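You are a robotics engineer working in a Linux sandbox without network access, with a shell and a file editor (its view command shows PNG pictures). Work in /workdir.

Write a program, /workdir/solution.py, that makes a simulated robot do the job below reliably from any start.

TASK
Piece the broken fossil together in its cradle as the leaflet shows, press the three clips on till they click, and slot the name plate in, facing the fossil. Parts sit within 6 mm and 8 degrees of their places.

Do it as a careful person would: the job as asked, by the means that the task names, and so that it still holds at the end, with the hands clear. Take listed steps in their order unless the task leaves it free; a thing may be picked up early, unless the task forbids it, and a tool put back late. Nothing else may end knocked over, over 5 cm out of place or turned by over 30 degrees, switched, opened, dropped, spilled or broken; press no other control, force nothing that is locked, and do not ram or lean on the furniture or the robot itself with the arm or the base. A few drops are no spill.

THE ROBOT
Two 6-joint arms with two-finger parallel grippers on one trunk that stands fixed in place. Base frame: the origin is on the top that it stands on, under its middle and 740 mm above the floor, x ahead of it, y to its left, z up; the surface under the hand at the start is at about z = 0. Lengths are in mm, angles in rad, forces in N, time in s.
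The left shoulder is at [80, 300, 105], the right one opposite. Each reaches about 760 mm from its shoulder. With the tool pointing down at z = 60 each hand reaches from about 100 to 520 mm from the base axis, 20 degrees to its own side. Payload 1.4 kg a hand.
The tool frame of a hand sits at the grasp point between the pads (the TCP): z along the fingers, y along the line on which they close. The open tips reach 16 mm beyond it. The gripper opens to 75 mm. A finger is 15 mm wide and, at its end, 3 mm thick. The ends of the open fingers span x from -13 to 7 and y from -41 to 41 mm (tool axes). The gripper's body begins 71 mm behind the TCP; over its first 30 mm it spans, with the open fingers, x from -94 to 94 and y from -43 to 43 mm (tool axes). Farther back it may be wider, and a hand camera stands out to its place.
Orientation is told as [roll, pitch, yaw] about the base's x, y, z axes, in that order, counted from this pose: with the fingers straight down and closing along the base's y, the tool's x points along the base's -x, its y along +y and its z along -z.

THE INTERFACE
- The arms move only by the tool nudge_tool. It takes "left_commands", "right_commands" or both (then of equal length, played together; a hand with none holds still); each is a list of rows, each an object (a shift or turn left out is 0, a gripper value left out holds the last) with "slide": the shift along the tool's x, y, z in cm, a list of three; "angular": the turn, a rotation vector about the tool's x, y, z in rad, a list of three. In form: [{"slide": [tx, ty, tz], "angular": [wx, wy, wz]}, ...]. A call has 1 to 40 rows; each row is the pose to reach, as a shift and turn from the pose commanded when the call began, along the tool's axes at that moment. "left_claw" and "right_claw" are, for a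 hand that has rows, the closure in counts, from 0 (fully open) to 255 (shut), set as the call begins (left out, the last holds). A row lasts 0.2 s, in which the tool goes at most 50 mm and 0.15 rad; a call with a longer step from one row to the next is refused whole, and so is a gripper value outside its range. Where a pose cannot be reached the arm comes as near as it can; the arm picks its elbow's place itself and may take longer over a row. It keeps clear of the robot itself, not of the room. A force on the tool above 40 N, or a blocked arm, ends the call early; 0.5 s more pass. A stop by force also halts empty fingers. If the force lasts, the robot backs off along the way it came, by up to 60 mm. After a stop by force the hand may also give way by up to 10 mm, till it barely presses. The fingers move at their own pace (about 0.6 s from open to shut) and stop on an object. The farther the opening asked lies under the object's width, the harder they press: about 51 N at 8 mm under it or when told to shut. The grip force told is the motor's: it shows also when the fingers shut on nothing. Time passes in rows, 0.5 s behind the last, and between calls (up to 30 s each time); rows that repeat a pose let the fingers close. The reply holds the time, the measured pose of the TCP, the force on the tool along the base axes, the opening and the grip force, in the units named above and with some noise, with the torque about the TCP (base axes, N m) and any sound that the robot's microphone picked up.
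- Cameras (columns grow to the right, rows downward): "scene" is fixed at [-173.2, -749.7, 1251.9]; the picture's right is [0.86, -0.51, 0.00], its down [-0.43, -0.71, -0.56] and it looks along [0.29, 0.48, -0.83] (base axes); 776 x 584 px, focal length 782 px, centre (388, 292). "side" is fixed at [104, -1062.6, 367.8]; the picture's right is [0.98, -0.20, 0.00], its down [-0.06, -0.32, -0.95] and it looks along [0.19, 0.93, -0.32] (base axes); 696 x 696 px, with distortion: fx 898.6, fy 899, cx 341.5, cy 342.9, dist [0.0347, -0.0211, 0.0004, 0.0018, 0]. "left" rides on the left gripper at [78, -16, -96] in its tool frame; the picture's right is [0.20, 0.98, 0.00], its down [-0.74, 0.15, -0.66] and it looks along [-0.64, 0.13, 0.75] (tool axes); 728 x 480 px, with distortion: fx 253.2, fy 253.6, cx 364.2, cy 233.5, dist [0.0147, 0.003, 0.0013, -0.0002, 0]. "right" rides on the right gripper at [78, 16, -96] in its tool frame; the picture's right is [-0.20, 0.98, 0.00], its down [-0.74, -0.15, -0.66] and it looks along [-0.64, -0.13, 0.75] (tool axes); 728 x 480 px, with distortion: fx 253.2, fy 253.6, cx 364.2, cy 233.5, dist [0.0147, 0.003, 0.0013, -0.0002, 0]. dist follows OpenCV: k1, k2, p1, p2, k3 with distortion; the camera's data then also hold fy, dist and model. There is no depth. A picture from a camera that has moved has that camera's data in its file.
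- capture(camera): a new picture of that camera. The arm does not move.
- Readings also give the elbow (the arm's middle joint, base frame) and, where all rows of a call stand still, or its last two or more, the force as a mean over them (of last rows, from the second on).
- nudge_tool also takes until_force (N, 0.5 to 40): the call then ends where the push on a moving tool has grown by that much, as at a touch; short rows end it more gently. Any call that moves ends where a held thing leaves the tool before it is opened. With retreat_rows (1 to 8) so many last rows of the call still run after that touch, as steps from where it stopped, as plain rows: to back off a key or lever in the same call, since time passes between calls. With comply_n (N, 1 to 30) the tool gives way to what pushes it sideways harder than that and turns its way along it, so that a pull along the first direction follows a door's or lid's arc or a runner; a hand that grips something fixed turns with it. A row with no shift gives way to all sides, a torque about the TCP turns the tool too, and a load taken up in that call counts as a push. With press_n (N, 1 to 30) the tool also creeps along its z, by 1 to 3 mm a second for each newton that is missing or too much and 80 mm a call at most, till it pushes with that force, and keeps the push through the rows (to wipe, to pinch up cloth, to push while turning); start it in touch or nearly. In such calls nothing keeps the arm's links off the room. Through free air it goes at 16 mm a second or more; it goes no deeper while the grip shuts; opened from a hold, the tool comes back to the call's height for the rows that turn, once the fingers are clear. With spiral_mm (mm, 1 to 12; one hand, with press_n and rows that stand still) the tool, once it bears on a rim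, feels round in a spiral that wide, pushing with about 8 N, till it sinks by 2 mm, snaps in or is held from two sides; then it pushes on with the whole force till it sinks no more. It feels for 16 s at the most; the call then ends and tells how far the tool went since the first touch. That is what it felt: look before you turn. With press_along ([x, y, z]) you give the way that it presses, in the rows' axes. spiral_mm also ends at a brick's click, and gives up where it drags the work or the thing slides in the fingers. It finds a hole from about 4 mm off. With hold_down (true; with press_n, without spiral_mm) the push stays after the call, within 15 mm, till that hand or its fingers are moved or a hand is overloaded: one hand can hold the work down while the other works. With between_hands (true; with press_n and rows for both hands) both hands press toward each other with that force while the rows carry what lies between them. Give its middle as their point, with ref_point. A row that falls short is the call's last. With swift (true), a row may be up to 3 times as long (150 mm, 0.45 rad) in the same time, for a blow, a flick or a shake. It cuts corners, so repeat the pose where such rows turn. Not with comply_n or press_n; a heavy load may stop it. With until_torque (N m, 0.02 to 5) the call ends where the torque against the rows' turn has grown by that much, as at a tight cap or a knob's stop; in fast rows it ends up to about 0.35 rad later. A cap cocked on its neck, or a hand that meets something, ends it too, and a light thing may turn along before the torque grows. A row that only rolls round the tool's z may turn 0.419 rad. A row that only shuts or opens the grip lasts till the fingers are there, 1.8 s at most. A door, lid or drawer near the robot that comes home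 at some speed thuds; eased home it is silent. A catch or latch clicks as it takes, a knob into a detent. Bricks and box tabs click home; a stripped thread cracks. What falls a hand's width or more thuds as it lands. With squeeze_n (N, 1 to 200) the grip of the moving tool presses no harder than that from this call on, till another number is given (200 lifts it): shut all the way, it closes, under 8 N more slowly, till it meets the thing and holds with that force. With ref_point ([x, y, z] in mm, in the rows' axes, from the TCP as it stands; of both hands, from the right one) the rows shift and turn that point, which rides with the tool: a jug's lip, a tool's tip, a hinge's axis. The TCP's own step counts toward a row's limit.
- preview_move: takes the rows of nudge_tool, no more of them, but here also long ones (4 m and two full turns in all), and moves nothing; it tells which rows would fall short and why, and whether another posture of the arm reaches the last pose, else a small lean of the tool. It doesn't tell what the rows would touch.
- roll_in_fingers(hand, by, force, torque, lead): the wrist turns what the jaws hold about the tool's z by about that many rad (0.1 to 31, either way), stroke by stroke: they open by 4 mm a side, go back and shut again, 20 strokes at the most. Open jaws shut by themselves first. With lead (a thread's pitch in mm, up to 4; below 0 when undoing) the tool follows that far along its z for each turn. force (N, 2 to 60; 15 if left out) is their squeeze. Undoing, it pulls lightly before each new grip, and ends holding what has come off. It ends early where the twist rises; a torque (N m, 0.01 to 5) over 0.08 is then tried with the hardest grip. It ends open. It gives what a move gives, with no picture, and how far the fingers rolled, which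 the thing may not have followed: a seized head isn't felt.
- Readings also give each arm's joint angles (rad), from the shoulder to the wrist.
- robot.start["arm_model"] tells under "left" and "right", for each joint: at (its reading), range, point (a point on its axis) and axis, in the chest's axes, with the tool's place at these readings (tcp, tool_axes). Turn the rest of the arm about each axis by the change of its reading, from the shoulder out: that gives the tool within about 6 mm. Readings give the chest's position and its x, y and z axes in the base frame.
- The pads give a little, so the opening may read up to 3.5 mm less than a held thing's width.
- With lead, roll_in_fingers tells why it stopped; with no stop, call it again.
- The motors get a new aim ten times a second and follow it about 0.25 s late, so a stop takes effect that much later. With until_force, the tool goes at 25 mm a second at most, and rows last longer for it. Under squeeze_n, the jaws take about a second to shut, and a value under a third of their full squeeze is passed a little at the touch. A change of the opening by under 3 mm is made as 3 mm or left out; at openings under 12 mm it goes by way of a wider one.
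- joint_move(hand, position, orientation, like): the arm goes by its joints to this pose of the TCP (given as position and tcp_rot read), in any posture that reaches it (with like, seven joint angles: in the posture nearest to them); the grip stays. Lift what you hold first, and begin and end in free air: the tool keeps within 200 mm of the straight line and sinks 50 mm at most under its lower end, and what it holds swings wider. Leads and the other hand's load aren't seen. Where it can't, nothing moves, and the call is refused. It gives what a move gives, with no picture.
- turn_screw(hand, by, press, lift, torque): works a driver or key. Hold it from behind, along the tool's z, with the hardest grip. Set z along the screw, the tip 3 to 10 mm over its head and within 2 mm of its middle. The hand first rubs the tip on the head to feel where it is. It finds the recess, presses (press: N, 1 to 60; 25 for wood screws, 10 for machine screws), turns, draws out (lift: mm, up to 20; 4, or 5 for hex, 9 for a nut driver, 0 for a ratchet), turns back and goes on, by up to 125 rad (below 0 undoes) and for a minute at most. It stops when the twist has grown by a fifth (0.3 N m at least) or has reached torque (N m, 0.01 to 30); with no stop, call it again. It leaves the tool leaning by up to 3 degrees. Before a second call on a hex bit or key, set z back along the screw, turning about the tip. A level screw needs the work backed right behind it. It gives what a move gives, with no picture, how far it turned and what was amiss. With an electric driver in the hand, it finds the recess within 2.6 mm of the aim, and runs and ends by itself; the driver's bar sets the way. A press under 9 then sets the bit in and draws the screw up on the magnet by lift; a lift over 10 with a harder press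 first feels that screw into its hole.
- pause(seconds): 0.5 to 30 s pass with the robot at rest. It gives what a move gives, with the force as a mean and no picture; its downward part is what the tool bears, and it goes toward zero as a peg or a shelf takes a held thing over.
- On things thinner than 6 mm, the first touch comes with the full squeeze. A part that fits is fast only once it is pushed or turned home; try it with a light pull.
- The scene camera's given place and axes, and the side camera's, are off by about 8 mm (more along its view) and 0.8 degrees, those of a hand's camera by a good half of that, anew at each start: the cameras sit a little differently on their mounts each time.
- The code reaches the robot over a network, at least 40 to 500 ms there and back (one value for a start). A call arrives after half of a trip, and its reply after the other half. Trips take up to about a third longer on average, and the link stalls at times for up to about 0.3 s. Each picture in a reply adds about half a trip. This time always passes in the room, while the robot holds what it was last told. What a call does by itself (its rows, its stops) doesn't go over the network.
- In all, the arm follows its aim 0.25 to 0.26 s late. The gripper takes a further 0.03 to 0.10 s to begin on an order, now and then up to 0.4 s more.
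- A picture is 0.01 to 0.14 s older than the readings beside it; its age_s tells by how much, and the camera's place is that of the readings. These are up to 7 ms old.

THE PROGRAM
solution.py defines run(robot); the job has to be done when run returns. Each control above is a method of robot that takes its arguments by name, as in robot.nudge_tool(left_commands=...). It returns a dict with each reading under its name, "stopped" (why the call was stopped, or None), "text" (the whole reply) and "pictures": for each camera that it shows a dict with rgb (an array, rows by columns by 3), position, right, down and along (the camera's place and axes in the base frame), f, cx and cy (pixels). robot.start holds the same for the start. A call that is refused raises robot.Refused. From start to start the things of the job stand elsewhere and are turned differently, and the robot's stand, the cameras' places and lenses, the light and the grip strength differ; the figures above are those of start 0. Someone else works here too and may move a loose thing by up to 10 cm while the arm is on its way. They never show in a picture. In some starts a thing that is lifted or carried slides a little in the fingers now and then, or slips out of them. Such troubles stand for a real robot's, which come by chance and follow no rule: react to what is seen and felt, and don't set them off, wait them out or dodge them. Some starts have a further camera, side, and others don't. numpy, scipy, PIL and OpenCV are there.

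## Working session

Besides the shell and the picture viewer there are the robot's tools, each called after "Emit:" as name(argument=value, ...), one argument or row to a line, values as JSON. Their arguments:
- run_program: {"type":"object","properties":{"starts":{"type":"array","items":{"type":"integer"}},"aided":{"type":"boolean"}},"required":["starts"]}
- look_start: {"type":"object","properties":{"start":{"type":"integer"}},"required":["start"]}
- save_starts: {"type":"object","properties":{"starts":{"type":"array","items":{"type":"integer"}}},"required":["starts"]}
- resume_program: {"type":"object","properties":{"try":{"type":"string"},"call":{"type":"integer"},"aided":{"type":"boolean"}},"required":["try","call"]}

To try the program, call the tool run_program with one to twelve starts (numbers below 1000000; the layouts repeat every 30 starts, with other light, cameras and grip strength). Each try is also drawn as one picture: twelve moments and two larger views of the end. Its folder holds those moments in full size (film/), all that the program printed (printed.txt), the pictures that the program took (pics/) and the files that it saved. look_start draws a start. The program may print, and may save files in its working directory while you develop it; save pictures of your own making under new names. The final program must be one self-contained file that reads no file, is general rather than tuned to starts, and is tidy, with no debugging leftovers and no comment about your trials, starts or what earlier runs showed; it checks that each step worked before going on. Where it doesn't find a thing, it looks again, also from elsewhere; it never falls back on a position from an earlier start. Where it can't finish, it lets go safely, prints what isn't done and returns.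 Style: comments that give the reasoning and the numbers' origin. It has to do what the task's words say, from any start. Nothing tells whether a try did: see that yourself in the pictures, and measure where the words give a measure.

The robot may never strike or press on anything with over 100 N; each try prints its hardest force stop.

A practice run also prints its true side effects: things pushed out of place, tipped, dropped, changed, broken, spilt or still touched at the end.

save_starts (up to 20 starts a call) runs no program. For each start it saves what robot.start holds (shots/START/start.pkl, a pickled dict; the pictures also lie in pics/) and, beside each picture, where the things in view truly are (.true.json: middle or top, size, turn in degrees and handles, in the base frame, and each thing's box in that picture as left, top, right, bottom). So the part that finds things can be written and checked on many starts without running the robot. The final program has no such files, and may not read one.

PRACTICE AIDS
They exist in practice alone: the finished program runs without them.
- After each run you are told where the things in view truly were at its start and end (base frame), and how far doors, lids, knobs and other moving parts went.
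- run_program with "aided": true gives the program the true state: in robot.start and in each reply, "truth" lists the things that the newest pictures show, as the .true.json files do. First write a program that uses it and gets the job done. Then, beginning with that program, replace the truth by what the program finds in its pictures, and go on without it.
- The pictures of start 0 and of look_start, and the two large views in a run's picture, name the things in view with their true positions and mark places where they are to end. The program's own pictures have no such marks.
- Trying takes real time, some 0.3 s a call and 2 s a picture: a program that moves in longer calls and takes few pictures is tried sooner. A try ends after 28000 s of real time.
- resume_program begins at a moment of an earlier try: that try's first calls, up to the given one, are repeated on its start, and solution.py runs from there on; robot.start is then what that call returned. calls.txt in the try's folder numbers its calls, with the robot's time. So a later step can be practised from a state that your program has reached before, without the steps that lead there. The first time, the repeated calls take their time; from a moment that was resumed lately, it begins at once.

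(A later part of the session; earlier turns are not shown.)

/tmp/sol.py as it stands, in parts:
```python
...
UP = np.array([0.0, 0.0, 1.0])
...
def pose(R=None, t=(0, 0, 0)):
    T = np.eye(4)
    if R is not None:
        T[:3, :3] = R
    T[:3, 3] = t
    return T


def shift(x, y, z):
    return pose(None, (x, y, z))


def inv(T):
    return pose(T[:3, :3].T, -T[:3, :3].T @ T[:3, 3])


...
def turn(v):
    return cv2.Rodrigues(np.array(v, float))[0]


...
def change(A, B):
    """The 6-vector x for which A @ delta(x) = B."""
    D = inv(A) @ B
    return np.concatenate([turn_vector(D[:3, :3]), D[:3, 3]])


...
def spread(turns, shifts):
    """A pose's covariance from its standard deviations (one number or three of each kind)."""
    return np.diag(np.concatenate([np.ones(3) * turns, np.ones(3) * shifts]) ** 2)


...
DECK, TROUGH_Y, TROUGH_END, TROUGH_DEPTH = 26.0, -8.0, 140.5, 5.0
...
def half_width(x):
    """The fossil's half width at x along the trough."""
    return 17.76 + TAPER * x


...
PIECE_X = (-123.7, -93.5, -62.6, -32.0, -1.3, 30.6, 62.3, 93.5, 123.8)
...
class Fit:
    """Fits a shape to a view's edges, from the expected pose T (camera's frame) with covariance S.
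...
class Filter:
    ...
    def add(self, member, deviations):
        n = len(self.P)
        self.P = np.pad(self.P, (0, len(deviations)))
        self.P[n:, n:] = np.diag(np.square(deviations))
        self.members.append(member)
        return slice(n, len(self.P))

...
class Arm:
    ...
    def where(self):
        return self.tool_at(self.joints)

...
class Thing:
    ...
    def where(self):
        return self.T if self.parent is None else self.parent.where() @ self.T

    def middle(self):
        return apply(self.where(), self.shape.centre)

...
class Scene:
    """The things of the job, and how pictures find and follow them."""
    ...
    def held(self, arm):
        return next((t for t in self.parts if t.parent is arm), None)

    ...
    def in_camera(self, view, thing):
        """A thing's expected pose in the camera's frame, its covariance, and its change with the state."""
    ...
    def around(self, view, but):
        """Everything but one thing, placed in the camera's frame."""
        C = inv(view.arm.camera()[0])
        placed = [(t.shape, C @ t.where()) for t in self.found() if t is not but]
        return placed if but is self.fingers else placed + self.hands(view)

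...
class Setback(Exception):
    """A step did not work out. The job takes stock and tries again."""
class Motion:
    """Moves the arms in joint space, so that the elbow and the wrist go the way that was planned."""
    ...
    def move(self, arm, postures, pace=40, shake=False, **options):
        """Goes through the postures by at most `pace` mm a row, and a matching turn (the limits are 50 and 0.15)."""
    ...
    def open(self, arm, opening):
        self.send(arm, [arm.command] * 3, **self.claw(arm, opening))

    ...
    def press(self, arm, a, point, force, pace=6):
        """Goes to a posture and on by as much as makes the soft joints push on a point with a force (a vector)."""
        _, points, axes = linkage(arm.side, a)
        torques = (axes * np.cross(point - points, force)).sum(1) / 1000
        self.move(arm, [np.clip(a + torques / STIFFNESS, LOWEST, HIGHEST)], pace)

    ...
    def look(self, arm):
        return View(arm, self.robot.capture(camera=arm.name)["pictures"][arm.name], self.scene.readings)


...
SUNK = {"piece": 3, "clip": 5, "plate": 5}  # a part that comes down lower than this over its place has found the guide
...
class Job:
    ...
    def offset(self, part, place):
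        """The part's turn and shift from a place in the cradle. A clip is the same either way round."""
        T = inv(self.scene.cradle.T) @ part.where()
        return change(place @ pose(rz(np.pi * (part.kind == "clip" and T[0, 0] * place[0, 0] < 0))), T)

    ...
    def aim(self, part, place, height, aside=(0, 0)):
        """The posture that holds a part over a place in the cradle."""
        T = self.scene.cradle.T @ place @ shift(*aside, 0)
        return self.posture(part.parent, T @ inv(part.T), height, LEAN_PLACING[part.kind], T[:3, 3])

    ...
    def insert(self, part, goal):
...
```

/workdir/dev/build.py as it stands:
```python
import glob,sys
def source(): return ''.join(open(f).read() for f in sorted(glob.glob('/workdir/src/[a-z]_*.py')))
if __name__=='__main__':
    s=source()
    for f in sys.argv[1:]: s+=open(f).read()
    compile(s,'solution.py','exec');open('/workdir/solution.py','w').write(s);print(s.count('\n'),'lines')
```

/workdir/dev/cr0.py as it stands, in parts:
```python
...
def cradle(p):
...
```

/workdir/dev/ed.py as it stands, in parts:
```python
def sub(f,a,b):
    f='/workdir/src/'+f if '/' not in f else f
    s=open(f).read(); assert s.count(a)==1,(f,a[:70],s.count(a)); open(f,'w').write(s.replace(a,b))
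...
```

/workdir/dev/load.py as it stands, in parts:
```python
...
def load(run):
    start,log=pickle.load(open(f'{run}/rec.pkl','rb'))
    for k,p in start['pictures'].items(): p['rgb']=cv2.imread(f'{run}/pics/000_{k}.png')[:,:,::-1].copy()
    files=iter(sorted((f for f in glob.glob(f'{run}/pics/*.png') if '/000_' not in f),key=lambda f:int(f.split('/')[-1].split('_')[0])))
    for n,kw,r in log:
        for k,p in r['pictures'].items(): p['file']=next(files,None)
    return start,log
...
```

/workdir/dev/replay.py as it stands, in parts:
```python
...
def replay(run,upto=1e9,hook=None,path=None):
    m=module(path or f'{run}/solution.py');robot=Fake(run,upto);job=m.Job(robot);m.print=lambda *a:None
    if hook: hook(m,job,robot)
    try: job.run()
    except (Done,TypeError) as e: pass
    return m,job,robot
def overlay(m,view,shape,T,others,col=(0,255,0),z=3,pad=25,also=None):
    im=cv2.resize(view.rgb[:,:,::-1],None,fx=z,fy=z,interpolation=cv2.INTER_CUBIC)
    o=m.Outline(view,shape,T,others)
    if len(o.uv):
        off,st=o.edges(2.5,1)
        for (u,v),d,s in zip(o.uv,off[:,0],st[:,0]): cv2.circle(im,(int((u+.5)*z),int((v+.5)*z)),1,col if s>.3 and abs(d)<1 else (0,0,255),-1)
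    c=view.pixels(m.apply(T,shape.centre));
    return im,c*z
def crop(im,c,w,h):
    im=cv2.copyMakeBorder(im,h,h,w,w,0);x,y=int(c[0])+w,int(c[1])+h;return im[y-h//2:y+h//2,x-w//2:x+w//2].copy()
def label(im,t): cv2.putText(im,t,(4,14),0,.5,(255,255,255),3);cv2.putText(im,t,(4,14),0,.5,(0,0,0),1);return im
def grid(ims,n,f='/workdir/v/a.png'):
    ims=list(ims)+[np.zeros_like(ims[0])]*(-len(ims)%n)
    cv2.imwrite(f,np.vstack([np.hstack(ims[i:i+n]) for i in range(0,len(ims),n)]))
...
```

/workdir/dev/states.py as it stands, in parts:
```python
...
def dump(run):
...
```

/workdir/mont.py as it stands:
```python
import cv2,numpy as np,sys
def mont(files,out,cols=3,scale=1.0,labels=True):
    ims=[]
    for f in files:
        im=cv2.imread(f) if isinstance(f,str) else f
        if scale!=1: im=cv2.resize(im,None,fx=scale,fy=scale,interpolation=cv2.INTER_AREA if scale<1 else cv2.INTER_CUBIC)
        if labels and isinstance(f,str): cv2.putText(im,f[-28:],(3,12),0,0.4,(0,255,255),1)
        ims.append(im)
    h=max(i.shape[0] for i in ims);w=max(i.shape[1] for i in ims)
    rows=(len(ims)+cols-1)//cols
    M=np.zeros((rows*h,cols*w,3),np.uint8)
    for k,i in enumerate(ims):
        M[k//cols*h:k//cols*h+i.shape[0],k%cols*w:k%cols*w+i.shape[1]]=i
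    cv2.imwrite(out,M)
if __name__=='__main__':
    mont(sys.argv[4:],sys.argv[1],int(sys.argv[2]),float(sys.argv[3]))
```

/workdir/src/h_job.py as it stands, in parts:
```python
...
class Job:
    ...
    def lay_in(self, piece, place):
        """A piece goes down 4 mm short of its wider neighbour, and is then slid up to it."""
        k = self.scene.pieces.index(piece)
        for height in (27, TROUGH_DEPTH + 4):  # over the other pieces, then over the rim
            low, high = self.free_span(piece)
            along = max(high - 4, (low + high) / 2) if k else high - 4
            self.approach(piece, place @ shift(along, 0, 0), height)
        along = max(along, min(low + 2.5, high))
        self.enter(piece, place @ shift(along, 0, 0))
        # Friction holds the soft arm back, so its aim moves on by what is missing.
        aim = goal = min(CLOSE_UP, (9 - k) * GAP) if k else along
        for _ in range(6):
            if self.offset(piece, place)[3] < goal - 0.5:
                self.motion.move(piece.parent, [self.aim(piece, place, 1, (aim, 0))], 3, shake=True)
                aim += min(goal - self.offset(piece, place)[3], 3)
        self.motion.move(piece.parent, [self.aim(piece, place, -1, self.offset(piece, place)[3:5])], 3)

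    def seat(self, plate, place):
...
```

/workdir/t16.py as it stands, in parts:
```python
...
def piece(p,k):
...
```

```bash
cd /workdir; grep -h ' laid ' runs/02[0-8]*/trace.txt | python -c "
import sys,re,numpy as np
A=np.array([[float(x) for x in re.findall(r'-?\d+\.\d+',l)] for l in sys.stdin])
print(len(A)); 
for k,n in enumerate(['rx','ry','rz','x','y','z']): print(n,np.percentile(A[:,k],[0,1,5,50,95,99,100]).round(1))
print(A[np.argsort(-A[:,5])[:15]])
"; grep ' laid ' runs/02[0-8]*/trace.txt | awk '{z=$NF; gsub("]","",z); if (z+0>1.8) print}'; cat t88.py; cat dev/replay.py | head -70
```

```text
467
rx [-1.3 -0.3 -0.2  0.   0.3  0.4  1.4]
ry [-3.  -0.4 -0.2  0.1  0.7  1.   2. ]
rz [-0.4 -0.3 -0.2  0.   0.2  0.3  0.4]
x [-2.8 -0.8 -0.1  1.7  2.8  3.4  6. ]
y [-1.6 -1.  -0.8  0.   1.   1.6  2. ]
z [-1.1 -0.6 -0.2  0.8  2.2  3.2  6.2]
[[-0.3 -3.   0.3  6.   2.   6.2]
 [ 0.5 -0.3 -0.   2.5  1.6  4.9]
 [ 0.3  0.2  0.2  2.  -0.   3.9]
 [ 0.2 -0.1 -0.1  3.8  0.2  3.6]
 [ 0.1  0.2 -0.   1.7  0.3  3.2]
 [-0.1 -0.2 -0.   1.7  0.9  3.2]
 [-0.2  0.1  0.   1.9 -0.2  3. ]
 [ 0.3 -0.1  0.2  1.5  1.1  2.9]
 [-0.1 -1.3 -0.   1.7  1.5  2.9]
 [-0.   0.5  0.1  0.2  0.5  2.8]
 [-0.  -0.   0.2  1.2  0.8  2.5]
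 [ 0.3  0.2 -0.   2.3  0.8  2.5]
 [ 0.2 -0.1 -0.1  2.3  0.1  2.4]
 [ 0.1  0.2 -0.1  1.6  0.1  2.4]
 [ 0.1  0.3 -0.1  1.9  1.3  2.4]]
runs/020_start14/trace.txt:308     laid [0.2 -0.1 -0.1][3.8 0.2 3.6]
runs/020_start14/trace.txt:360     laid [-0.0 0.0 0.0][2.1 1.1 2.0]
runs/020_start29/trace.txt: 55     laid [-0.0 -0.0 0.2][1.2 0.8 2.5]
runs/021_start62/trace.txt:220     laid [-0.2 0.2 -0.2][1.7 1.0 2.1]
runs/021_start68/trace.txt:115     laid [0.0 0.6 0.1][1.3 0.5 2.3]
runs/021_start68/trace.txt:236     laid [0.3 0.2 0.2][2.0 -0.0 3.9]
runs/021_start71/trace.txt:260     laid [-0.1 0.1 0.1][2.0 -0.4 2.0]
runs/021_start76/trace.txt:138     laid [-0.1 -0.3 -0.2][2.0 -1.0 2.2]
runs/021_start84/trace.txt: 57     laid [-0.1 -1.3 -0.0][1.7 1.5 2.9]
runs/021_start84/trace.txt:252     laid [-0.2 0.3 0.0][0.9 -0.7 2.0]
runs/021_start84/trace.txt:276     laid [0.3 0.3 -0.1][1.8 -0.2 1.9]
runs/021_start86/trace.txt:291     laid [-0.1 0.1 0.1][1.7 0.3 2.4]
runs/021_start89/trace.txt:153     laid [0.2 -0.2 0.0][2.3 -0.2 2.1]
runs/023_start24/trace.txt: 71     laid [-0.3 -3.0 0.3][6.0 2.0 6.2]
runs/023_start48/trace.txt:137     laid [0.2 -0.0 -0.0][1.8 1.0 2.3]
runs/023_start48/trace.txt:233     laid [0.1 0.3 -0.1][1.9 1.3 2.4]
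runs/023_start66/trace.txt:292     laid [0.1 0.2 -0.0][1.7 0.3 3.2]
runs/024_start100/trace.txt:145     laid [0.1 -0.0 -0.1][2.1 -0.6 2.0]
runs/024_start101/trace.txt:109     laid [0.2 -0.0 -0.0][2.1 0.6 2.3]
runs/024_start95/trace.txt:129     laid [0.2 -0.1 -0.1][2.3 0.1 2.4]
runs/024_start96/trace.txt:266     laid [-0.2 -0.1 -0.2][1.9 0.2 2.1]
runs/024_start96/trace.txt:293     laid [0.0 0.2 -0.0][1.8 -0.3 2.3]
runs/024_start97/trace.txt:257     laid [-0.1 -0.2 -0.0][1.7 0.9 3.2]
runs/024_start98/trace.txt:225     laid [0.1 0.2 -0.1][1.6 0.1 2.4]
runs/024_start99/trace.txt:136     laid [0.1 -0.2 -0.1][2.8 -0.2 2.3]
runs/024_start99/trace.txt:191     laid [1.4 -2.0 0.2][2.3 0.5 2.2]
runs/025_start66/trace.txt:146     laid [0.3 0.2 -0.0][2.3 0.8 2.5]
runs/025_start76/trace.txt:217     laid [-0.2 0.0 -0.0][1.6 -0.4 2.1]
runs/025_start91/trace.txt:273     laid [-0.0 0.5 0.1][0.2 0.5 2.8]
runs/025_start97/trace.txt:264     laid [0.0 -0.2 0.1][1.7 1.0 2.0]
runs/028_start102/trace.txt:263     laid [-0.1 0.2 0.0][1.4 -0.1 2.0]
runs/028_start104/trace.txt:222     laid [0.5 -0.3 -0.0][2.5 1.6 4.9]
runs/028_start105/trace.txt:274     laid [-0.2 0.1 0.0][1.9 -0.2 3.0]
runs/028_start108/trace.txt:115     laid [0.2 -0.0 0.0][1.7 0.5 2.1]
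runs/028_start108/trace.txt:219     laid [0.3 -0.1 0.2][1.5 1.1 2.9]
runs/028_start108/trace.txt:267     laid [-0.2 0.2 -0.2][2.0 -0.2 2.2]
runs/028_start109/trace.txt:127     laid [0.1 0.0 0.1][2.4 -0.2 1.9]
runs/028_start109/trace.txt:209     laid [0.0 -0.1 0.0][2.2 0.0 2.0]
runs/028_start109/trace.txt:284     laid [-0.2 0.1 0.0][1.0 0.6 2.2]
runs/028_start110/trace.txt:297     laid [0.1 0.2 0.0][1.9 0.7 2.4]
import sys; sys.path.insert(0,'/workdir/dev')
from replay import *
run='runs/'+sys.argv[1]; calls=list(map(int,sys.argv[2:]))
ims=[]
def hook(m,job,robot):
    for name in ('follow','shows'):
        def new(s,view,thing,*a,old=getattr(m.Scene,name)):
            go=len(robot.log) in calls and thing is s.plate
            if go:
                im,c=overlay(m,view,thing.shape,s.fit(view,thing).T,s.around(view,thing),z=3); ims.append(label(crop(im,c,640,480),'%d tight fit'%len(robot.log)))
            r=old(s,view,thing,*a)
            if go:
                im,c=overlay(m,view,thing.shape,s.in_camera(view,thing)[0],s.around(view,thing),z=3); ims.append(label(crop(im,c,640,480),'%d after'%len(robot.log)))
            return r
        setattr(m.Scene,name,new)
    m._instrument(robot); m.print=lambda *a:None
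replay(run,max(calls),hook); grid(ims,2)
"""Replays a run with its own solution.py, and keeps a record of every fit that follow/confirm made."""
import sys,glob,pickle,importlib.util,copy,os,numpy as np,cv2
sys.path[:0]=['/workdir/dev','/workdir']
from mont import mont
np.set_printoptions(precision=2,suppress=True,linewidth=170)
def module(path):
    sp=importlib.util.spec_from_file_location('runsol',path);m=importlib.util.module_from_spec(sp);sp.loader.exec_module(m);return m
class Done(BaseException): pass
class Fake:
    class Refused(Exception): pass
    def __init__(s,run,upto=1e9):
        s.start,s.rec=pickle.load(open(f'{run}/rec.pkl','rb'));s.log=[];s.upto=upto
        for k,p in s.start['pictures'].items(): p['rgb']=cv2.imread(f'{run}/pics/000_{k}.png')[:,:,::-1].copy()
        files=iter(sorted((f for f in glob.glob(f'{run}/pics/*.png') if '/000_' not in f),key=lambda f:int(f.split('/')[-1].split('_')[0])))
        for n,kw,r in s.rec:
            for k,p in r['pictures'].items(): p['file']=next(files,None)
    def __getattr__(s,name):
        def call(**kw):
            if len(s.log)>=min(len(s.rec),s.upto): raise Done
            n,k,r=s.rec[len(s.log)];s.log.append((n,k,r))
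            assert n==name,(len(s.log),n,name)
            for p in r['pictures'].values(): s.file=p['file']
            return {**r,'pictures':{c:{**p,'rgb':cv2.imread(p['file'])[:,:,::-1].copy()} for c,p in r['pictures'].items()}}
        return call
def replay(run,upto=1e9,hook=None,path=None):
    m=module(path or f'{run}/solution.py');robot=Fake(run,upto);job=m.Job(robot);m.print=lambda *a:None
    if hook: hook(m,job,robot)
    try: job.run()
    except (Done,TypeError) as e: pass
    return m,job,robot
def overlay(m,view,shape,T,others,col=(0,255,0),z=3,pad=25,also=None):
    im=cv2.resize(view.rgb[:,:,::-1],None,fx=z,fy=z,interpolation=cv2.INTER_CUBIC)
    o=m.Outline(view,shape,T,others)
    if len(o.uv):
        off,st=o.edges(2.5,1)
        for (u,v),d,s in zip(o.uv,off[:,0],st[:,0]): cv2.circle(im,(int((u+.5)*z),int((v+.5)*z)),1,col if s>.3 and abs(d)<1 else (0,0,255),-1)
    c=view.pixels(m.apply(T,shape.centre));
    return im,c*z
def crop(im,c,w,h):
    im=cv2.copyMakeBorder(im,h,h,w,w,0);x,y=int(c[0])+w,int(c[1])+h;return im[y-h//2:y+h//2,x-w//2:x+w//2].copy()
def label(im,t): cv2.putText(im,t,(4,14),0,.5,(255,255,255),3);cv2.putText(im,t,(4,14),0,.5,(0,0,0),1);return im
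def grid(ims,n,f='/workdir/v/a.png'):
    ims=list(ims)+[np.zeros_like(ims[0])]*(-len(ims)%n)
    cv2.imwrite(f,np.vstack([np.hstack(ims[i:i+n]) for i in range(0,len(ims),n)]))
def show(run,calls,kinds=None,w=480,h=400,n=3,z=3,path=None):
    ims=[]
    def hook(m,job,robot):
        for name in ('follow','confirm'):
            def new(s,view,thing,*a,old=getattr(m.Scene,name)):
                r=old(s,view,thing,*a)
                if len(robot.log) in calls and (thing.kind in kinds if kinds else thing in s.parts) and thing.T is not None:
                    im,c=overlay(m,view,thing.shape,s.in_camera(view,thing)[0],s.around(view,thing),z=z)
                    if 0<c[0]<728*z and 0<c[1]<480*z: ims.append(label(crop(im,c,w,h),'%d %s %s'%(len(robot.log),thing.name[:8],r)))
                return r
            setattr(m.Scene,name,new)
    replay(run,max(calls),hook,path);grid(ims,n)
def whole(run,calls,kinds,box=(100,0,628,320),z=2,n=1,path=None):
    ims={}
    def hook(m,job,robot):
        for name in ('follow','confirm'):
            def new(s,view,thing,*a,old=getattr(m.Scene,name)):
                r=old(s,view,thing,*a)
                if len(robot.log) in calls:
                    im=cv2.resize(view.rgb[:,:,::-1],None,fx=z,fy=z,interpolation=cv2.INTER_CUBIC)
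                    for t in s.found():
                        if t.kind in kinds:
                            o=m.Outline(view,t.shape,s.in_camera(view,t)[0],s.around(view,t))
                            if len(o.uv):
                                off,st=o.edges(2.5,1)
                                for (u,v),d,q in zip(o.uv,off[:,0],st[:,0]): cv2.circle(im,(int((u+.5)*z),int((v+.5)*z)),1,(0,255,0) if q>.3 and abs(d)<1 else (0,0,255),-1)
```

```bash
cd /workdir; sed -n '108,170p' src/b_shapes.py; cat t65.py
```

```text
    return min(b.distance(apply(D, a.skin), limit), a.distance(apply(inv(D), b.skin), limit))


# All sizes below were measured on the things themselves with the hand cameras.
# The cradle's frame: origin on the table under its middle, x toward the wide end, y toward the slot.
DECK, TROUGH_Y, TROUGH_END, TROUGH_DEPTH = 26.0, -8.0, 140.5, 5.0
STUDS_X, STUD_Y, STUD_HEIGHT = (93.0, 0.0, -93.0), 38.0, 6.0
SLOT_Y, SLOT_DEPTH = 55.0, 9.0
BOARD_HALF, BOARD_FLOOR = (109.8, 129.8), 9.0
STAND_AT = (50.0, 95.0, BOARD_FLOOR)  # the plate's stand on its board
TAPER = 13 / 280


def half_width(x):
    """The fossil's half width at x along the trough."""
    return 17.76 + TAPER * x


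# The pieces, from the narrow end: where each one's middle belongs, its length along the centre line,
# and the slopes dx/dy of the ten cuts.
PIECE_X = (-123.7, -93.5, -62.6, -32.0, -1.3, 30.6, 62.3, 93.5, 123.8)
PIECE_LENGTH = (32.1, 27.4, 33.6, 26.6, 34.0, 28.9, 33.7, 27.9, 31.9)
CUTS = (0.0, 0.411, -0.300, 0.120, 0.420, -0.200, 0.246, -0.319, 0.095, 0.0)
# Across the top, in half widths: the black bevel begins, the white border begins, the centre lines.
BEVEL, BORDER, CENTRE_LINES = 0.851, 0.758, (0.134, 0.048)
# Where the white arcs cross the centre line.
SEPTA = (-139.7, -131, -121.7, -112.5, -102.7, -93, -82.7, -71.7, -60.7, -50, -38.7, -26, -13, -0.7, 13.5, 27.7,
         42, 56.7, 72, 88.7, 105.2, 122, 139.7)


def piece_shape(k):
    """Origin under the middle, x toward the wide end. The sides are upright for the first 14 mm."""
    half = [(1, 0), (1, 14)] + [(f, 20.85 - 2.02 * f * f) for f in (BEVEL, BORDER, *CENTRE_LINES)]
    ends = []
    for x, slope in ((-PIECE_LENGTH[k] / 2, CUTS[k]), (PIECE_LENGTH[k] / 2, CUTS[k + 1])):
        section = [(f * half_width(PIECE_X[k] + x) / (1 - f * TAPER * slope), z)
                   for f, z in half + [(-f, z) for f, z in half[::-1]]]
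        ends.append([(x + y * slope, y, z) for y, z in section])
    return Shape([solid(*ends, STONE, shade=1, faces=dict(zip(range(4, 11), itertools.cycle((WHITE, GREY)))))], 1.5)


def cradle_shape():
    def level(x, y, z):
        return [(-x, -y, z), (x, -y, z), (x, y, z), (-x, y, z)]

    end, y, top = TROUGH_END, TROUGH_Y, DECK + 4.9
    narrow, wide, rim = 12.34, 24.92, 4.6  # the trough's inner half widths, and its rim's width
    felt = [(0.6 - end, y - narrow + 1), (end - 0.6, y - wide + 1), (end - 0.6, y + wide - 1),
            (0.6 - end, y + narrow - 1)]
    solids = [box(-157, 157, -65.2, 65.2, 0, DECK - 0.8, WOOD, shade=0.8),
              solid(level(157, 65.2, DECK - 0.8), level(156.2, 64.4, DECK), WOOD, shade=0.8),
              slab(felt, DECK, DECK + 0.3, FELT),
              box(-end - 7.5, -end, y - narrow - rim, y + narrow + rim, DECK, top, WOOD),
              box(end, end + 7.5, y - wide - rim, y + wide + rim, DECK, top, WOOD)]
    for s in (1, -1):
        solids.append(slab([(-end, y + s * narrow), (end, y + s * wide), (end, y + s * (wide + rim)),
                            (-end, y + s * (narrow + rim))], DECK, top, WOOD))
        solids += [rod(x, y + s * STUD_Y, 2.4, DECK, DECK + STUD_HEIGHT, (130, 80, 20), sides=8, shade=0.9,
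                       faces={1: (220, 180, 80)}) for x in STUDS_X]
    return Shape(solids + frame(0, SLOT_Y, (35.7, 3), (40.5, 7.1), DECK, DECK + SLOT_DEPTH, WOOD, SHADOW), 3.5)


@functools.lru_cache(None)
import sys; sys.path.insert(0,'/workdir/dev')
from load import *
run='runs/'+sys.argv[1]; a,b=int(sys.argv[2]),int(sys.argv[3]); pat=sys.argv[4]
start,log=load(run)
for i,(n,kw,r) in enumerate(log,1):
    if a<=i<=b and n=='capture' and 'truth' in r:
        tr=r['truth']; tr=tr['things'] if isinstance(tr,dict) else tr
        print(i,[(t['name'],np.round(t.get('centre',t.get('top')),1).tolist(),t.get('yaw'),t.get('tilt')) for t in tr if any(p in t['name'] for p in pat.split('|'))])
```

```bash
cd /workdir; cat dev/load.py | head -20; cat > t91.py <<'E'
import sys,glob,pickle; sys.path.insert(0,'/workdir/dev')
import numpy as np
for run in sorted(glob.glob('runs/02[0-8]_*')):
    try: start,log=pickle.load(open(run+'/rec.pkl','rb'))
    except Exception as e: continue
    seen={}
    for i,(n,kw,r) in enumerate(log,1):
        if n=='capture' and 'truth' in r:
            tr=r['truth']; tr=tr['things'] if isinstance(tr,dict) else tr
            w=[r.get('left_width',99),r.get('right_width',99)]
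            for t in tr:
                if t['name']=='fossil piece':
                    c=t.get('centre',t.get('top'))
                    if 35<c[2]<46 and (t.get('tilt') or 0)>=3:
                        key=(round(c[0]/6),round(c[1]/6),t['tilt'])
                        seen.setdefault(key,[]).append((i,c))
    out=[(k[2],v[0][0],v[-1][0],v[0][1]) for k,v in seen.items() if len(v)>=2 or k[2]>=6]
    if out: print(run[5:],len(log),out)
E
python t91.py
```

```text
import sys,glob,pickle,time,json;sys.path[:0]=['/workdir/dev','/workdir']
import build,numpy as np,cv2
from mont import mont
np.set_printoptions(precision=2,suppress=True,linewidth=170)
open('/tmp/sol.py','w').write(build.source());sys.path.insert(0,'/tmp')
import sol
from sol import *
def load(run):
    start,log=pickle.load(open(f'{run}/rec.pkl','rb'))
    for k,p in start['pictures'].items(): p['rgb']=cv2.imread(f'{run}/pics/000_{k}.png')[:,:,::-1].copy()
    files=iter(sorted((f for f in glob.glob(f'{run}/pics/*.png') if '/000_' not in f),key=lambda f:int(f.split('/')[-1].split('_')[0])))
    for n,kw,r in log:
        for k,p in r['pictures'].items(): p['file']=next(files,None)
    return start,log
def rgb(p): return {**p,'rgb':cv2.imread(p['file'])[:,:,::-1].copy()}
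def survey_views(run,arms):
    start,log=load(run);last=start;V=[]
    for n,kw,r in log:
        if n=='capture': V.append(View(arms[kw['camera']=='right'],rgb(r['pictures'][kw['camera']]),{a:a.reading(last) for a in arms}))
        else: last=r
020_start26 717 [(99, 72, 72, [323.0, 272.0, 37.0]), (25, 113, 113, [325.0, 283.0, 39.0])]
020_start28 656 [(100, 252, 252, [376.0, 375.0, 40.0])]
020_start29 281 [(10, 172, 176, [355.0, 69.0, 41.0])]
020_start51 739 [(18, 150, 154, [278.0, -176.0, 42.0]), (180, 323, 351, [350.0, -275.0, 37.0]), (33, 388, 388, [396.0, 90.0, 36.0])]
020_start55 502 [(11, 107, 112, [284.0, -22.0, 40.0])]
021_start63 515 [(32, 318, 318, [323.0, 145.0, 36.0])]
021_start84 463 [(4, 246, 249, [259.0, -77.0, 45.0])]
023_start24 543 [(11, 75, 84, [375.0, -229.0, 39.0])]
024_start98 826 [(6, 430, 430, [184.0, 4.0, 45.0]), (6, 430, 430, [164.0, -15.0, 42.0]), (6, 430, 430, [141.0, -35.0, 39.0]), (4, 455, 826, [198.0, 29.0, 44.0]), (4, 455, 826, [178.0, 11.0, 43.0]), (4, 455, 826, [155.0, -10.0, 41.0])]
024_start99 405 [(3, 236, 238, [329.0, -42.0, 45.0])]
028_start104 499 [(10, 226, 498, [330.0, -155.0, 40.0])]
```

```bash
cd /workdir; ./tq 020_start29 160 180 'hop|HOME|shows|laid|slide|PRINT' | cut -c1-110 | head -24; echo; ./tq 020_start55 98 114 'hop|HOME|shows|laid|slide|PRINT' | cut -c1-110 | head -24; sed -n '/^class Fit/,/^class \|^def /p' src/c_vision.py | head -70
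```

```text
165 grasp off [-0.2 0.1 0.2][0.0 0.8 0.3] width 37.7 of 38.3
167 STEP (home, left, 0.4, [0.15 0.01 -0.99], [-2.8 -0.0 23.9], [321 -66 26], tilt 0, d, 0)
168 PRINT SABOTAGE piece 4 f 0.74 [-99. 21. 103.]
170 PRINT the piece 4 slipped out.
170 FIND piece 4
172 FOUND [349 69 38] up [-0.13 -0.10 0.99] x [0.79 -0.60 -0.13]
172 HOME piece 4 False [-8.9 4.0 53.1][-135.3 24.3 1.5]
172 STEP (home, left, 1.3, [0.30 0.00 -0.96], [-5.2 0.0 24.6], [322 -66 26], tilt 0, d, 0)
178 grasp off [-0.1 -0.1 -0.1][-0.7 0.5 0.5] width 37.7 of 38.3
180 STEP (home, left, 0.4, [0.30 0.01 -0.96], [-4.3 -0.3 24.3], [322 -66 26], tilt 0, d, 0)

 98 grasp off [0.0 0.0 0.2][0.6 0.9 -0.5] width 40.5 of 41.2
100 STEP (home, left, 0.4, [-0.01 0.00 -1.00], [-0.3 0.2 24.5], [247 -64 26], tilt 0, d, 0)
102 PRINT SABOTAGE piece 3 f 0.79 [ 22. -39. 67.]
104 PRINT the piece 3 slipped out.
104 FIND piece 3
107 FOUND [284 -22 32] up [-0.01 0.18 0.98] x [-1.00 0.05 -0.01]
107 HOME piece 3 False [10.3 -0.2 -8.7][-42.1 -36.2 -4.9]
107 STEP (home, right, 0.8, [0.00 0.00 -1.00], [-0.8 0.0 23.5], [247 -64 26], tilt 0, d, 0)
114 grasp off [-0.2 -0.0 -0.0][-0.3 0.2 -0.3] width 40.5 of 41.2
class Fit:
    """Fits a shape to a view's edges, from the expected pose T (camera's frame) with covariance S.

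    Many starts drawn from S slide to their nearest edges at once, in ever tighter passes, so that a
    wrong edge nearby does not trap the fit. Gives the pose T, the information H about it, the length of
    outline in view (pixels) and the quality: the share of that length which lies on a matching edge."""

    def __init__(self, view, shape, T, S, others):
        self.T, self.H, self.length, self.quality = T, np.zeros((6, 6)), 0.0, 0.0
        scatter = np.linalg.cholesky(S)
        draws = np.random.default_rng(0).standard_normal((96, 6))
        draws[0] = 0
        for final in (False, False, False, True):
            outline = Outline(view, shape, self.T, others)
            self.length = outline.length
            if outline.length < 50:
                return
            doubt = 3 * np.percentile(np.linalg.norm(outline.slope @ scatter, axis=1), 80)
            final = final or doubt < 2.5
            reach = 2.5 if final else min(max(doubt, 4), 32)
            offset, strength = outline.edges(reach, 2 if final else 3 if reach < 12 else 5)
            some = slice(None, None, 1 if final else 1 + len(offset) // 200)
            J = np.hstack([outline.slope, outline.bias]) if final else outline.slope[some]
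            offset, strength, weight, n = offset[some], strength[some], outline.weight[some], J.shape[1]
            # Neighbouring pixels share their errors: 8 count as one reading, and there are 80 at the most.
            weight = weight * min(outline.length / 8, 80) / weight.sum()
            products = (J[:, :, None] * J[:, None, :]).reshape(-1, n * n)
            prior, so_far = block_diag(np.linalg.inv(S), np.eye(n - 6)), np.pad(change(T, self.T), (0, n - 6))
            x = np.zeros((1, n)) if final else draws[:24 if reach < 12 else 96] @ scatter.T
            for width in np.geomspace(reach / 2.5, max(0.8, reach / 10), 7):
                near = strength * np.exp(-0.5 * ((offset - (x @ J.T)[..., None]) / width) ** 2)
                held = near.max(2) * weight
                goal = offset[np.arange(len(J)), near.argmax(2)]
                H = (held @ products).reshape(-1, n, n) / (0.6 * width) ** 2
                pull = (held * goal) @ J / (0.6 * width) ** 2 - prior @ so_far
                x = np.linalg.solve(H + prior, pull[..., None])[..., 0]
            best = np.argmax(3 * held.sum(1) - 0.5 * ((x + so_far) @ prior * (x + so_far)).sum(1))
            self.T, H = self.T @ delta(x[best]), H[best]
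            if final:
                self.H = H[:6, :6] - H[:6, 6:] @ np.linalg.solve((H + prior)[6:, 6:], H[6:, :6])
                self.quality = held.sum() / weight.sum()
                return
            scatter = scatter * min(0.25, 8 / doubt)
```

```bash
cd /workdir; cat > t92.py <<'E'
import sys; sys.path.insert(0,'/workdir/dev')
from replay import *
run='runs/'+sys.argv[1]; upto=int(sys.argv[2]); pics=list(map(int,sys.argv[3:]))
ims=[];rows=[]
def hook(m,job,robot):
    old=m.Scene.shows
    def new(s,view,thing):
        r=old(s,view,thing)
        if thing.kind=='piece' and thing.parent is s.cradle and not any(s.held(a) for a in s.arms):
            T,S,_=s.in_camera(view,thing); k=s.pieces.index(thing); hw=m.half_width(m.PIECE_X[k])
            fits=[m.Fit(view,thing.shape,T,S,s.around(view,thing))]
            for side in (1,-1):
                D=m.shift(0,side*(2-hw),0)@m.pose(m.turn(np.array([side*4.9/(2*hw-1.5),0,0])))@m.shift(0,side*hw,0)
                fits.append(m.Fit(view,thing.shape,T@D,S,s.around(view,thing)))
            free=m.Fit(view,thing.shape,T,S+m.spread((0.1,0.02,0.02),(1,2,1.5)),s.around(view,thing))
            rows.append((run[5:],len(robot.log),thing.name[:7],r,[round(f.quality,2) for f in fits+[free]],[int(f.length) for f in fits],np.degrees(m.change(T,free.T)[0]).round(1)))
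            if len(robot.log) in pics and thing.name[:7]=='piece 6':
                for f in fits:
                    im,c=overlay(m,view,thing.shape,f.T,s.around(view,thing),z=5); ims.append(label(crop(im,c,520,440),'%d q %.2f'%(len(robot.log),f.quality)))
        return r
    m.Scene.shows=new
replay(run,upto,hook)
pickle.dump(rows,open('/tmp/rows_%s.pkl'%sys.argv[1],'wb'))
if ims: grid(ims,3)
for r in rows:
    if max(r[4][1:3])>r[4][0]-0.1: print(*r)
print(len(rows))
E
export OMP_NUM_THREADS=1; (time python t92.py 028_start104 330 226 326) > o0.txt 2>&1 & (python t92.py 023_start24 90; python t92.py 020_start55 115; python t92.py 020_start29 180) > o1.txt 2>&1; wait; cat o0.txt o1.txt
```

```text
028_start104 75 piece 1 True [np.float64(0.82), np.float64(0.75), np.float64(0.78), np.float64(0.82)] [653, 704, 633] 0.8
028_start104 103 piece 2 True [np.float64(0.79), np.float64(0.68), np.float64(0.74), np.float64(0.79)] [519, 599, 510] -0.7
028_start104 131 piece 3 True [np.float64(0.64), np.float64(0.57), np.float64(0.59), np.float64(0.64)] [530, 515, 639] -0.1
028_start104 193 piece 5 True [np.float64(0.76), np.float64(0.67), np.float64(0.76), np.float64(0.78)] [505, 515, 607] -2.9
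028_start104 226 piece 6 True [np.float64(0.77), np.float64(0.79), np.float64(0.56), np.float64(0.78)] [465, 477, 480] 7.2
028_start104 278 piece 8 True [np.float64(0.6), np.float64(0.59), np.float64(0.61), np.float64(0.64)] [455, 415, 349] -5.1
028_start104 324 piece 1 True [np.float64(0.74), np.float64(0.68), np.float64(0.81), np.float64(0.71)] [517, 508, 469] 0.4
028_start104 324 piece 2 True [np.float64(0.49), np.float64(0.48), np.float64(0.61), np.float64(0.58)] [446, 456, 432] -5.2
028_start104 324 piece 3 True [np.float64(0.72), np.float64(0.64), np.float64(0.72), np.float64(0.72)] [584, 544, 475] -3.4
028_start104 326 piece 4 True [np.float64(0.72), np.float64(0.46), np.float64(0.64), np.float64(0.64)] [371, 403, 407] -3.7
028_start104 326 piece 5 True [np.float64(0.49), np.float64(0.66), np.float64(0.66), np.float64(0.66)] [470, 418, 450] -3.1
028_start104 326 piece 6 True [np.float64(0.57), np.float64(0.69), np.float64(0.42), np.float64(0.68)] [364, 334, 372] -0.6
028_start104 328 piece 7 True [np.float64(0.53), np.float64(0.46), np.float64(0.48), np.float64(0.53)] [387, 397, 404] -2.1
028_start104 328 piece 9 True [np.float64(0.64), np.float64(0.66), np.float64(0.47), np.float64(0.69)] [375, 335, 293] 1.2
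18

real	0m52.468s
user	0m51.132s
sys	0m0.538s
023_start24 78 piece 1 None [np.float64(0.33), np.float64(0.67), np.float64(0.37), np.float64(0.77)] [576, 557, 587] -5.3
023_start24 80 piece 1 True [np.float64(0.6), np.float64(0.58), np.float64(0.64), np.float64(0.72)] [507, 466, 518] -3.7
3
Traceback (most recent call last):
  File "/workdir/t92.py", line 22, in <module>
    replay(run,upto,hook)
    ~~~~~~^^^^^^^^^^^^^^^
  File "/workdir/dev/replay.py", line 28, in replay
    try: job.run()
         ~~~~~~~^^
  File "/workdir/runs/020_start55/solution.py", line 2134, in run
    self.work()
    ~~~~~~~~~^^
  File "/workdir/runs/020_start55/solution.py", line 2112, in work
    self.advance(part)
    ~~~~~~~~~~~~^^^^^^
  File "/workdir/runs/020_start55/solution.py", line 2101, in advance
    self.carry_on(part)
    ~~~~~~~~~~~~~^^^^^^
  File "/workdir/runs/020_start55/solution.py", line 2075, in carry_on
    self.insert(part, step.T)
    ~~~~~~~~~~~^^^^^^^^^^^^^^
  File "/workdir/runs/020_start55/solution.py", line 2021, in insert
    self.watch(part)
    ~~~~~~~~~~^^^^^^
  File "/workdir/runs/020_start55/solution.py", line 1922, in watch
    scene, view = self.scene, self.motion.look(part.parent)
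                              ~~~~~~~~~~~~~~~~^^^^^^^^^^^^^
  File "/workdir/runs/020_start55/solution.py", line 1649, in look
    return View(arm, self.robot.capture(camera=arm.name)["pictures"][arm.name], self.scene.readings)
                     ~~~~~~~~~~~~~~~~~~^^^^^^^^^^^^^^^^^
  File "/workdir/dev/replay.py", line 21, in call
    assert n==name,(len(s.log),n,name)
           ^^^^^^^
AssertionError: (103, 'nudge_tool', 'capture')
Traceback (most recent call last):
  File "/workdir/t92.py", line 22, in <module>
    replay(run,upto,hook)
    ~~~~~~^^^^^^^^^^^^^^^
  File "/workdir/dev/replay.py", line 28, in replay
    try: job.run()
         ~~~~~~~^^
  File "/workdir/runs/020_start29/solution.py", line 2134, in run
    self.work()
    ~~~~~~~~~^^
  File "/workdir/runs/020_start29/solution.py", line 2112, in work
    self.advance(part)
    ~~~~~~~~~~~~^^^^^^
  File "/workdir/runs/020_start29/solution.py", line 2101, in advance
    self.carry_on(part)
    ~~~~~~~~~~~~~^^^^^^
  File "/workdir/runs/020_start29/solution.py", line 2075, in carry_on
    self.insert(part, step.T)
    ~~~~~~~~~~~^^^^^^^^^^^^^^
  File "/workdir/runs/020_start29/solution.py", line 2021, in insert
    self.watch(part)
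    ~~~~~~~~~~^^^^^^
  File "/workdir/runs/020_start29/solution.py", line 1922, in watch
    scene, view = self.scene, self.motion.look(part.parent)
                              ~~~~~~~~~~~~~~~~^^^^^^^^^^^^^
  File "/workdir/runs/020_start29/solution.py", line 1649, in look
    return View(arm, self.robot.capture(camera=arm.name)["pictures"][arm.name], self.scene.readings)
                     ~~~~~~~~~~~~~~~~~~^^^^^^^^^^^^^^^^^
  File "/workdir/dev/replay.py", line 21, in call
    assert n==name,(len(s.log),n,name)
           ^^^^^^^
AssertionError: (169, 'nudge_tool', 'capture')
```

View /workdir/v/a.png

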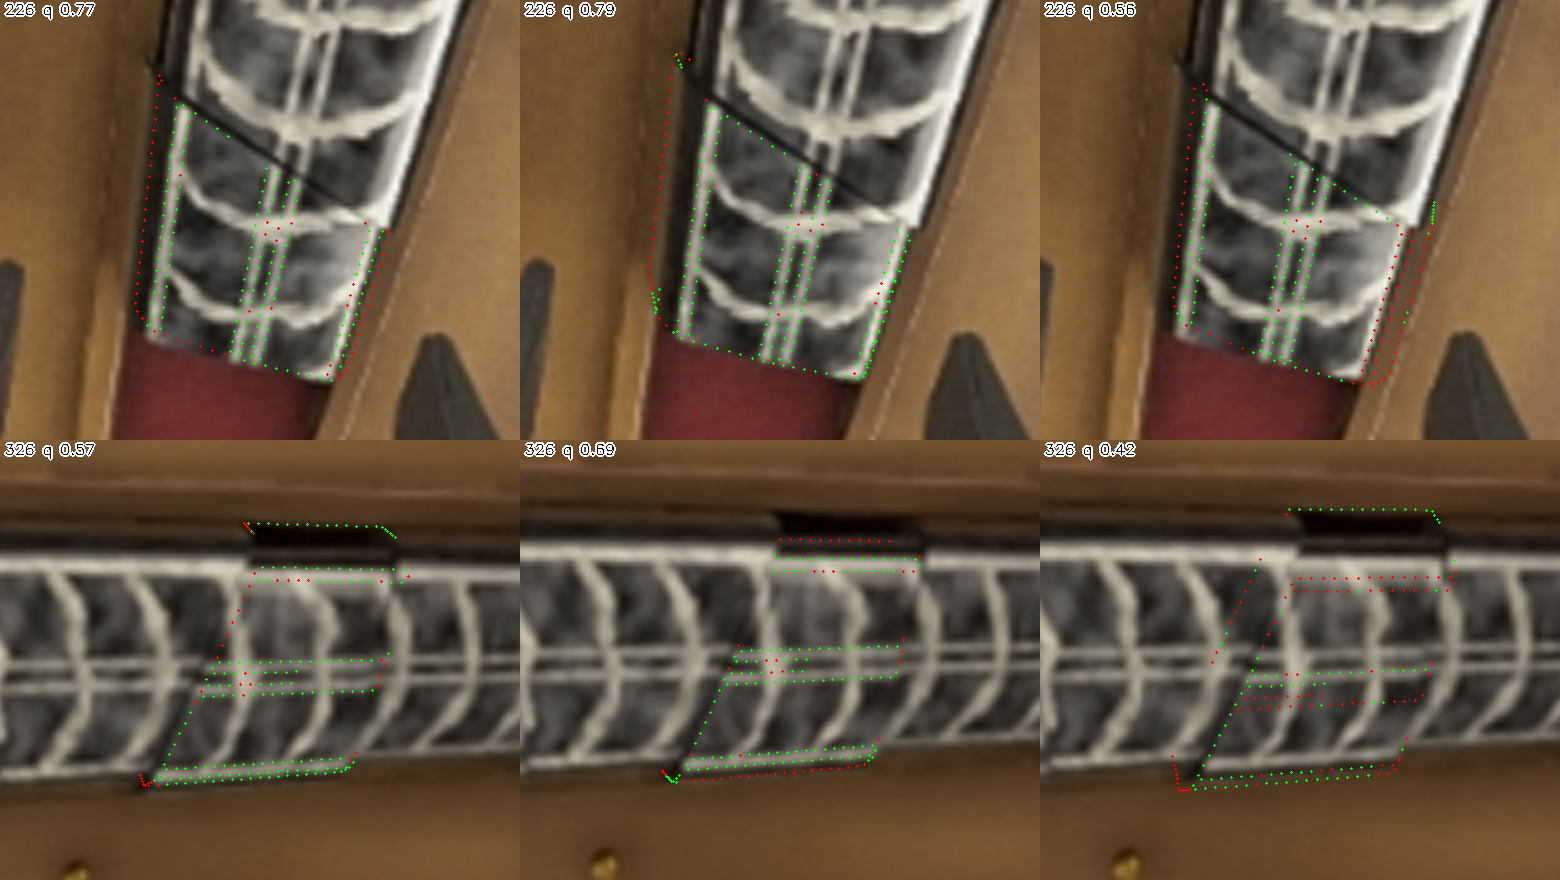

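```bash
cd /workdir; cat dev/platetest.py | head -30; cat dev/build.py; cat dev/rec.py; cat > dev/e25.py <<'E'
from ed import *
sub('h_job','''        self.motion.move(piece.parent, [self.aim(piece, place, -1, self.offset(piece, place)[3:5])], 3)
''','''        # One side may have climbed the rim on the way. That tilts a piece by about 9 degrees and yet hardly shows
        # in a picture, so it is felt for: under 3 N the piece must be sunk again.
        posture = self.aim(piece, place, 0, self.offset(piece, place)[3:5])
        self.motion.press(piece.parent, posture, piece.middle(), -3 * UP, 3)
        if self.offset(piece, place)[5] > SUNK["piece"]:
            raise Setback(f"the {piece.name} has climbed the rim")
''')
E
cat dev/ed.py; head -5 dev/e24.py | cut -c1-100
```

```text
def _plate_test():
    rng = np.random.default_rng(5)
    state = {}
    push_in, see_held, seat, watch = Job.push_in, Job.see_held, Job.seat, Job.watch
    def new_push(self, part, place):
        if state.get('inject') is not None:
            e = state.pop('inject'); state['blind'] = True
            part.T = part.T @ shift(0, 0, 35) @ delta(e) @ shift(0, 0, -35)
        try:
            return push_in(self, part, place)
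        finally:
            state['blind'] = False
    Job.push_in = new_push
    Job.see_held = lambda self, v, p: True if state.get('blind') else see_held(self, v, p)
    Job.seat = lambda self, p, pl: True if state.pop('noseat', False) else seat(self, p, pl)
    def work(self):
        self.survey()
        plate = self.scene.plate
        self.places = {plate: self.places[plate]}; self.checked = True
        seed = int(abs(self.scene.cradle.T[0, 3]) * 1000); rng = np.random.default_rng(seed)
        for cycle in range(6):
            s = rng.choice([-1, 1])
            if cycle in (3,):
                state['inject'] = np.r_[0, s * rng.uniform(0.09, 0.12), 0, 0, 0, -2]; state['noseat'] = True
            elif cycle:
                state['inject'] = np.r_[0, s * rng.uniform(0.0, 0.08), 0, rng.uniform(-4, 4), rng.uniform(-2, 2), rng.uniform(-3, 3)]
            print('CYCLE', cycle, np.round(state.get('inject', np.zeros(6)), 2).tolist(), 'noseat' * bool(state.get('noseat')))
            for step in range(14):
import glob,sys
def source(): return ''.join(open(f).read() for f in sorted(glob.glob('/workdir/src/[a-z]_*.py')))
if __name__=='__main__':
    s=source()
    for f in sys.argv[1:]: s+=open(f).read()
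    compile(s,'solution.py','exec');open('/workdir/solution.py','w').write(s);print(s.count('\n'),'lines')


class _Recorder:
    def __init__(s, robot):
        s._r, s.start, s.Refused, s.log = robot, robot.start, robot.Refused, []

    @staticmethod
    def _slim(r):
        return {**r, 'pictures': {k: {a: b for a, b in p.items() if a != 'rgb'} for k, p in r.get('pictures', {}).items()}}

    def __getattr__(s, name):
        def call(**kw):
            r = getattr(s._r, name)(**kw)
            s.log.append((name, kw, s._slim(r)))
            return r
        return call


_run = run


def run(robot):
    import pickle, time
    rec = _Recorder(robot)
    out = _instrument(rec)
    try:
        _run(rec)
    finally:
        open('trace.txt', 'w').write('\n'.join(out))
        pickle.dump((rec._slim(rec.start), rec.log), open('rec.pkl', 'wb'))
def sub(f,a,b):
    f='/workdir/src/'+f if '/' not in f else f
    s=open(f).read(); assert s.count(a)==1,(f,a[:70],s.count(a)); open(f,'w').write(s.replace(a,b))
def between(f,a,b,new):
    f='/workdir/src/'+f if '/' not in f else f
    s=open(f).read(); assert s.count(a)==1,(f,a,s.count(a)); i=s.index(a); j=s.index(b,i+1) if b else len(s); open(f,'w').write(s[:i]+new+s[j:])
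from ed import *
sub('b_shapes.py','''    solids = [] if inside is None else [box(x - inner[0], x + inner[0], y - inn
''','''    solids = [box(x - inner[0], x + inner[0], y - inner[1], y + inner[1], z0, z0 + 0.1, insid
''')
sub('c_vision.py','''        bent = np.stack([x * g + 2 * p1 * x * y + p2 * (r + 2 * x * x), y * g +
```

```bash
cd /workdir/dev; sed -i "s/sub('h_job',/sub('h_job.py',/" e25.py; python e25.py; cat > rimtest.py <<'E'


def _rim_test():
    tried, aim, advance = set(), Job.aim, Job.advance
    def new_aim(self, part, place, height, aside=(0, 0)):
        if part.kind == 'piece' and height == 0 and part not in tried:
            tried.add(part); k = self.scene.pieces.index(part)
            if k % 2 == int(abs(self.scene.cradle.T[0, 3])) % 2:
                y = (2.2, -2.2, 3.0, -3.0, 2.0)[k // 2]
                self.motion.move(part.parent, [aim(self, part, place, 8, (aside[0] - 1, 0))], 3, shake=True)
                self.motion.move(part.parent, [aim(self, part, place, 8, (aside[0] - 1, y))], 3, shake=True)
                self.motion.move(part.parent, [aim(self, part, place, 2, (aside[0] - 1, y))], 3)
                self.motion.look(part.parent)
                aside = self.offset(part, place)[3:5]
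                print('RIM', part.name[:7], np.round(self.offset(part, place)[3:], 1).tolist())
        return aim(self, part, place, height, aside)
    Job.aim = new_aim
    press = Motion.press
    def new_press(self, arm, *a):
        press(self, arm, *a); p = self.scene.held(arm)
        if p.kind == 'piece':
            self.look(arm)
            print('PRESSED', p.name[:7], np.round((inv(self.scene.cradle.T) @ p.where())[:3, 3] - (PIECE_X[self.scene.pieces.index(p)], TROUGH_Y, DECK + .3), 1).tolist())
    Motion.press = new_press
    def new_advance(self, part):
        if part.kind != 'piece': raise LookupError('test over')
        advance(self, part)
    Job.advance = new_advance
_rim_test()
E
cd ..; python dev/build.py dev/rimtest.py dev/trace.py dev/rec.py; sed -n '/def lay_in/,/def seat/p' src/h_job.py
```

```text
2442 lines
    def lay_in(self, piece, place):
        """A piece goes down 4 mm short of its wider neighbour, and is then slid up to it."""
        k = self.scene.pieces.index(piece)
        for height in (27, TROUGH_DEPTH + 4):  # over the other pieces, then over the rim
            low, high = self.free_span(piece)
            along = max(high - 4, (low + high) / 2) if k else high - 4
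            self.approach(piece, place @ shift(along, 0, 0), height)
        along = max(along, min(low + 2.5, high))
        self.enter(piece, place @ shift(along, 0, 0))
        # Friction holds the soft arm back, so its aim moves on by what is missing.
        aim = goal = min(CLOSE_UP, (9 - k) * GAP) if k else along
        for _ in range(6):
            if self.offset(piece, place)[3] < goal - 0.5:
                self.motion.move(piece.parent, [self.aim(piece, place, 1, (aim, 0))], 3, shake=True)
                aim += min(goal - self.offset(piece, place)[3], 3)
        # One side may have climbed the rim on the way. That tilts a piece by about 9 degrees and yet hardly shows
        # in a picture, so it is felt for: under 3 N the piece must be sunk again.
        posture = self.aim(piece, place, 0, self.offset(piece, place)[3:5])
        self.motion.press(piece.parent, posture, piece.middle(), -3 * UP, 3)
        if self.offset(piece, place)[5] > SUNK["piece"]:
            raise Setback(f"the {piece.name} has climbed the rim")

    def seat(self, plate, place):
```

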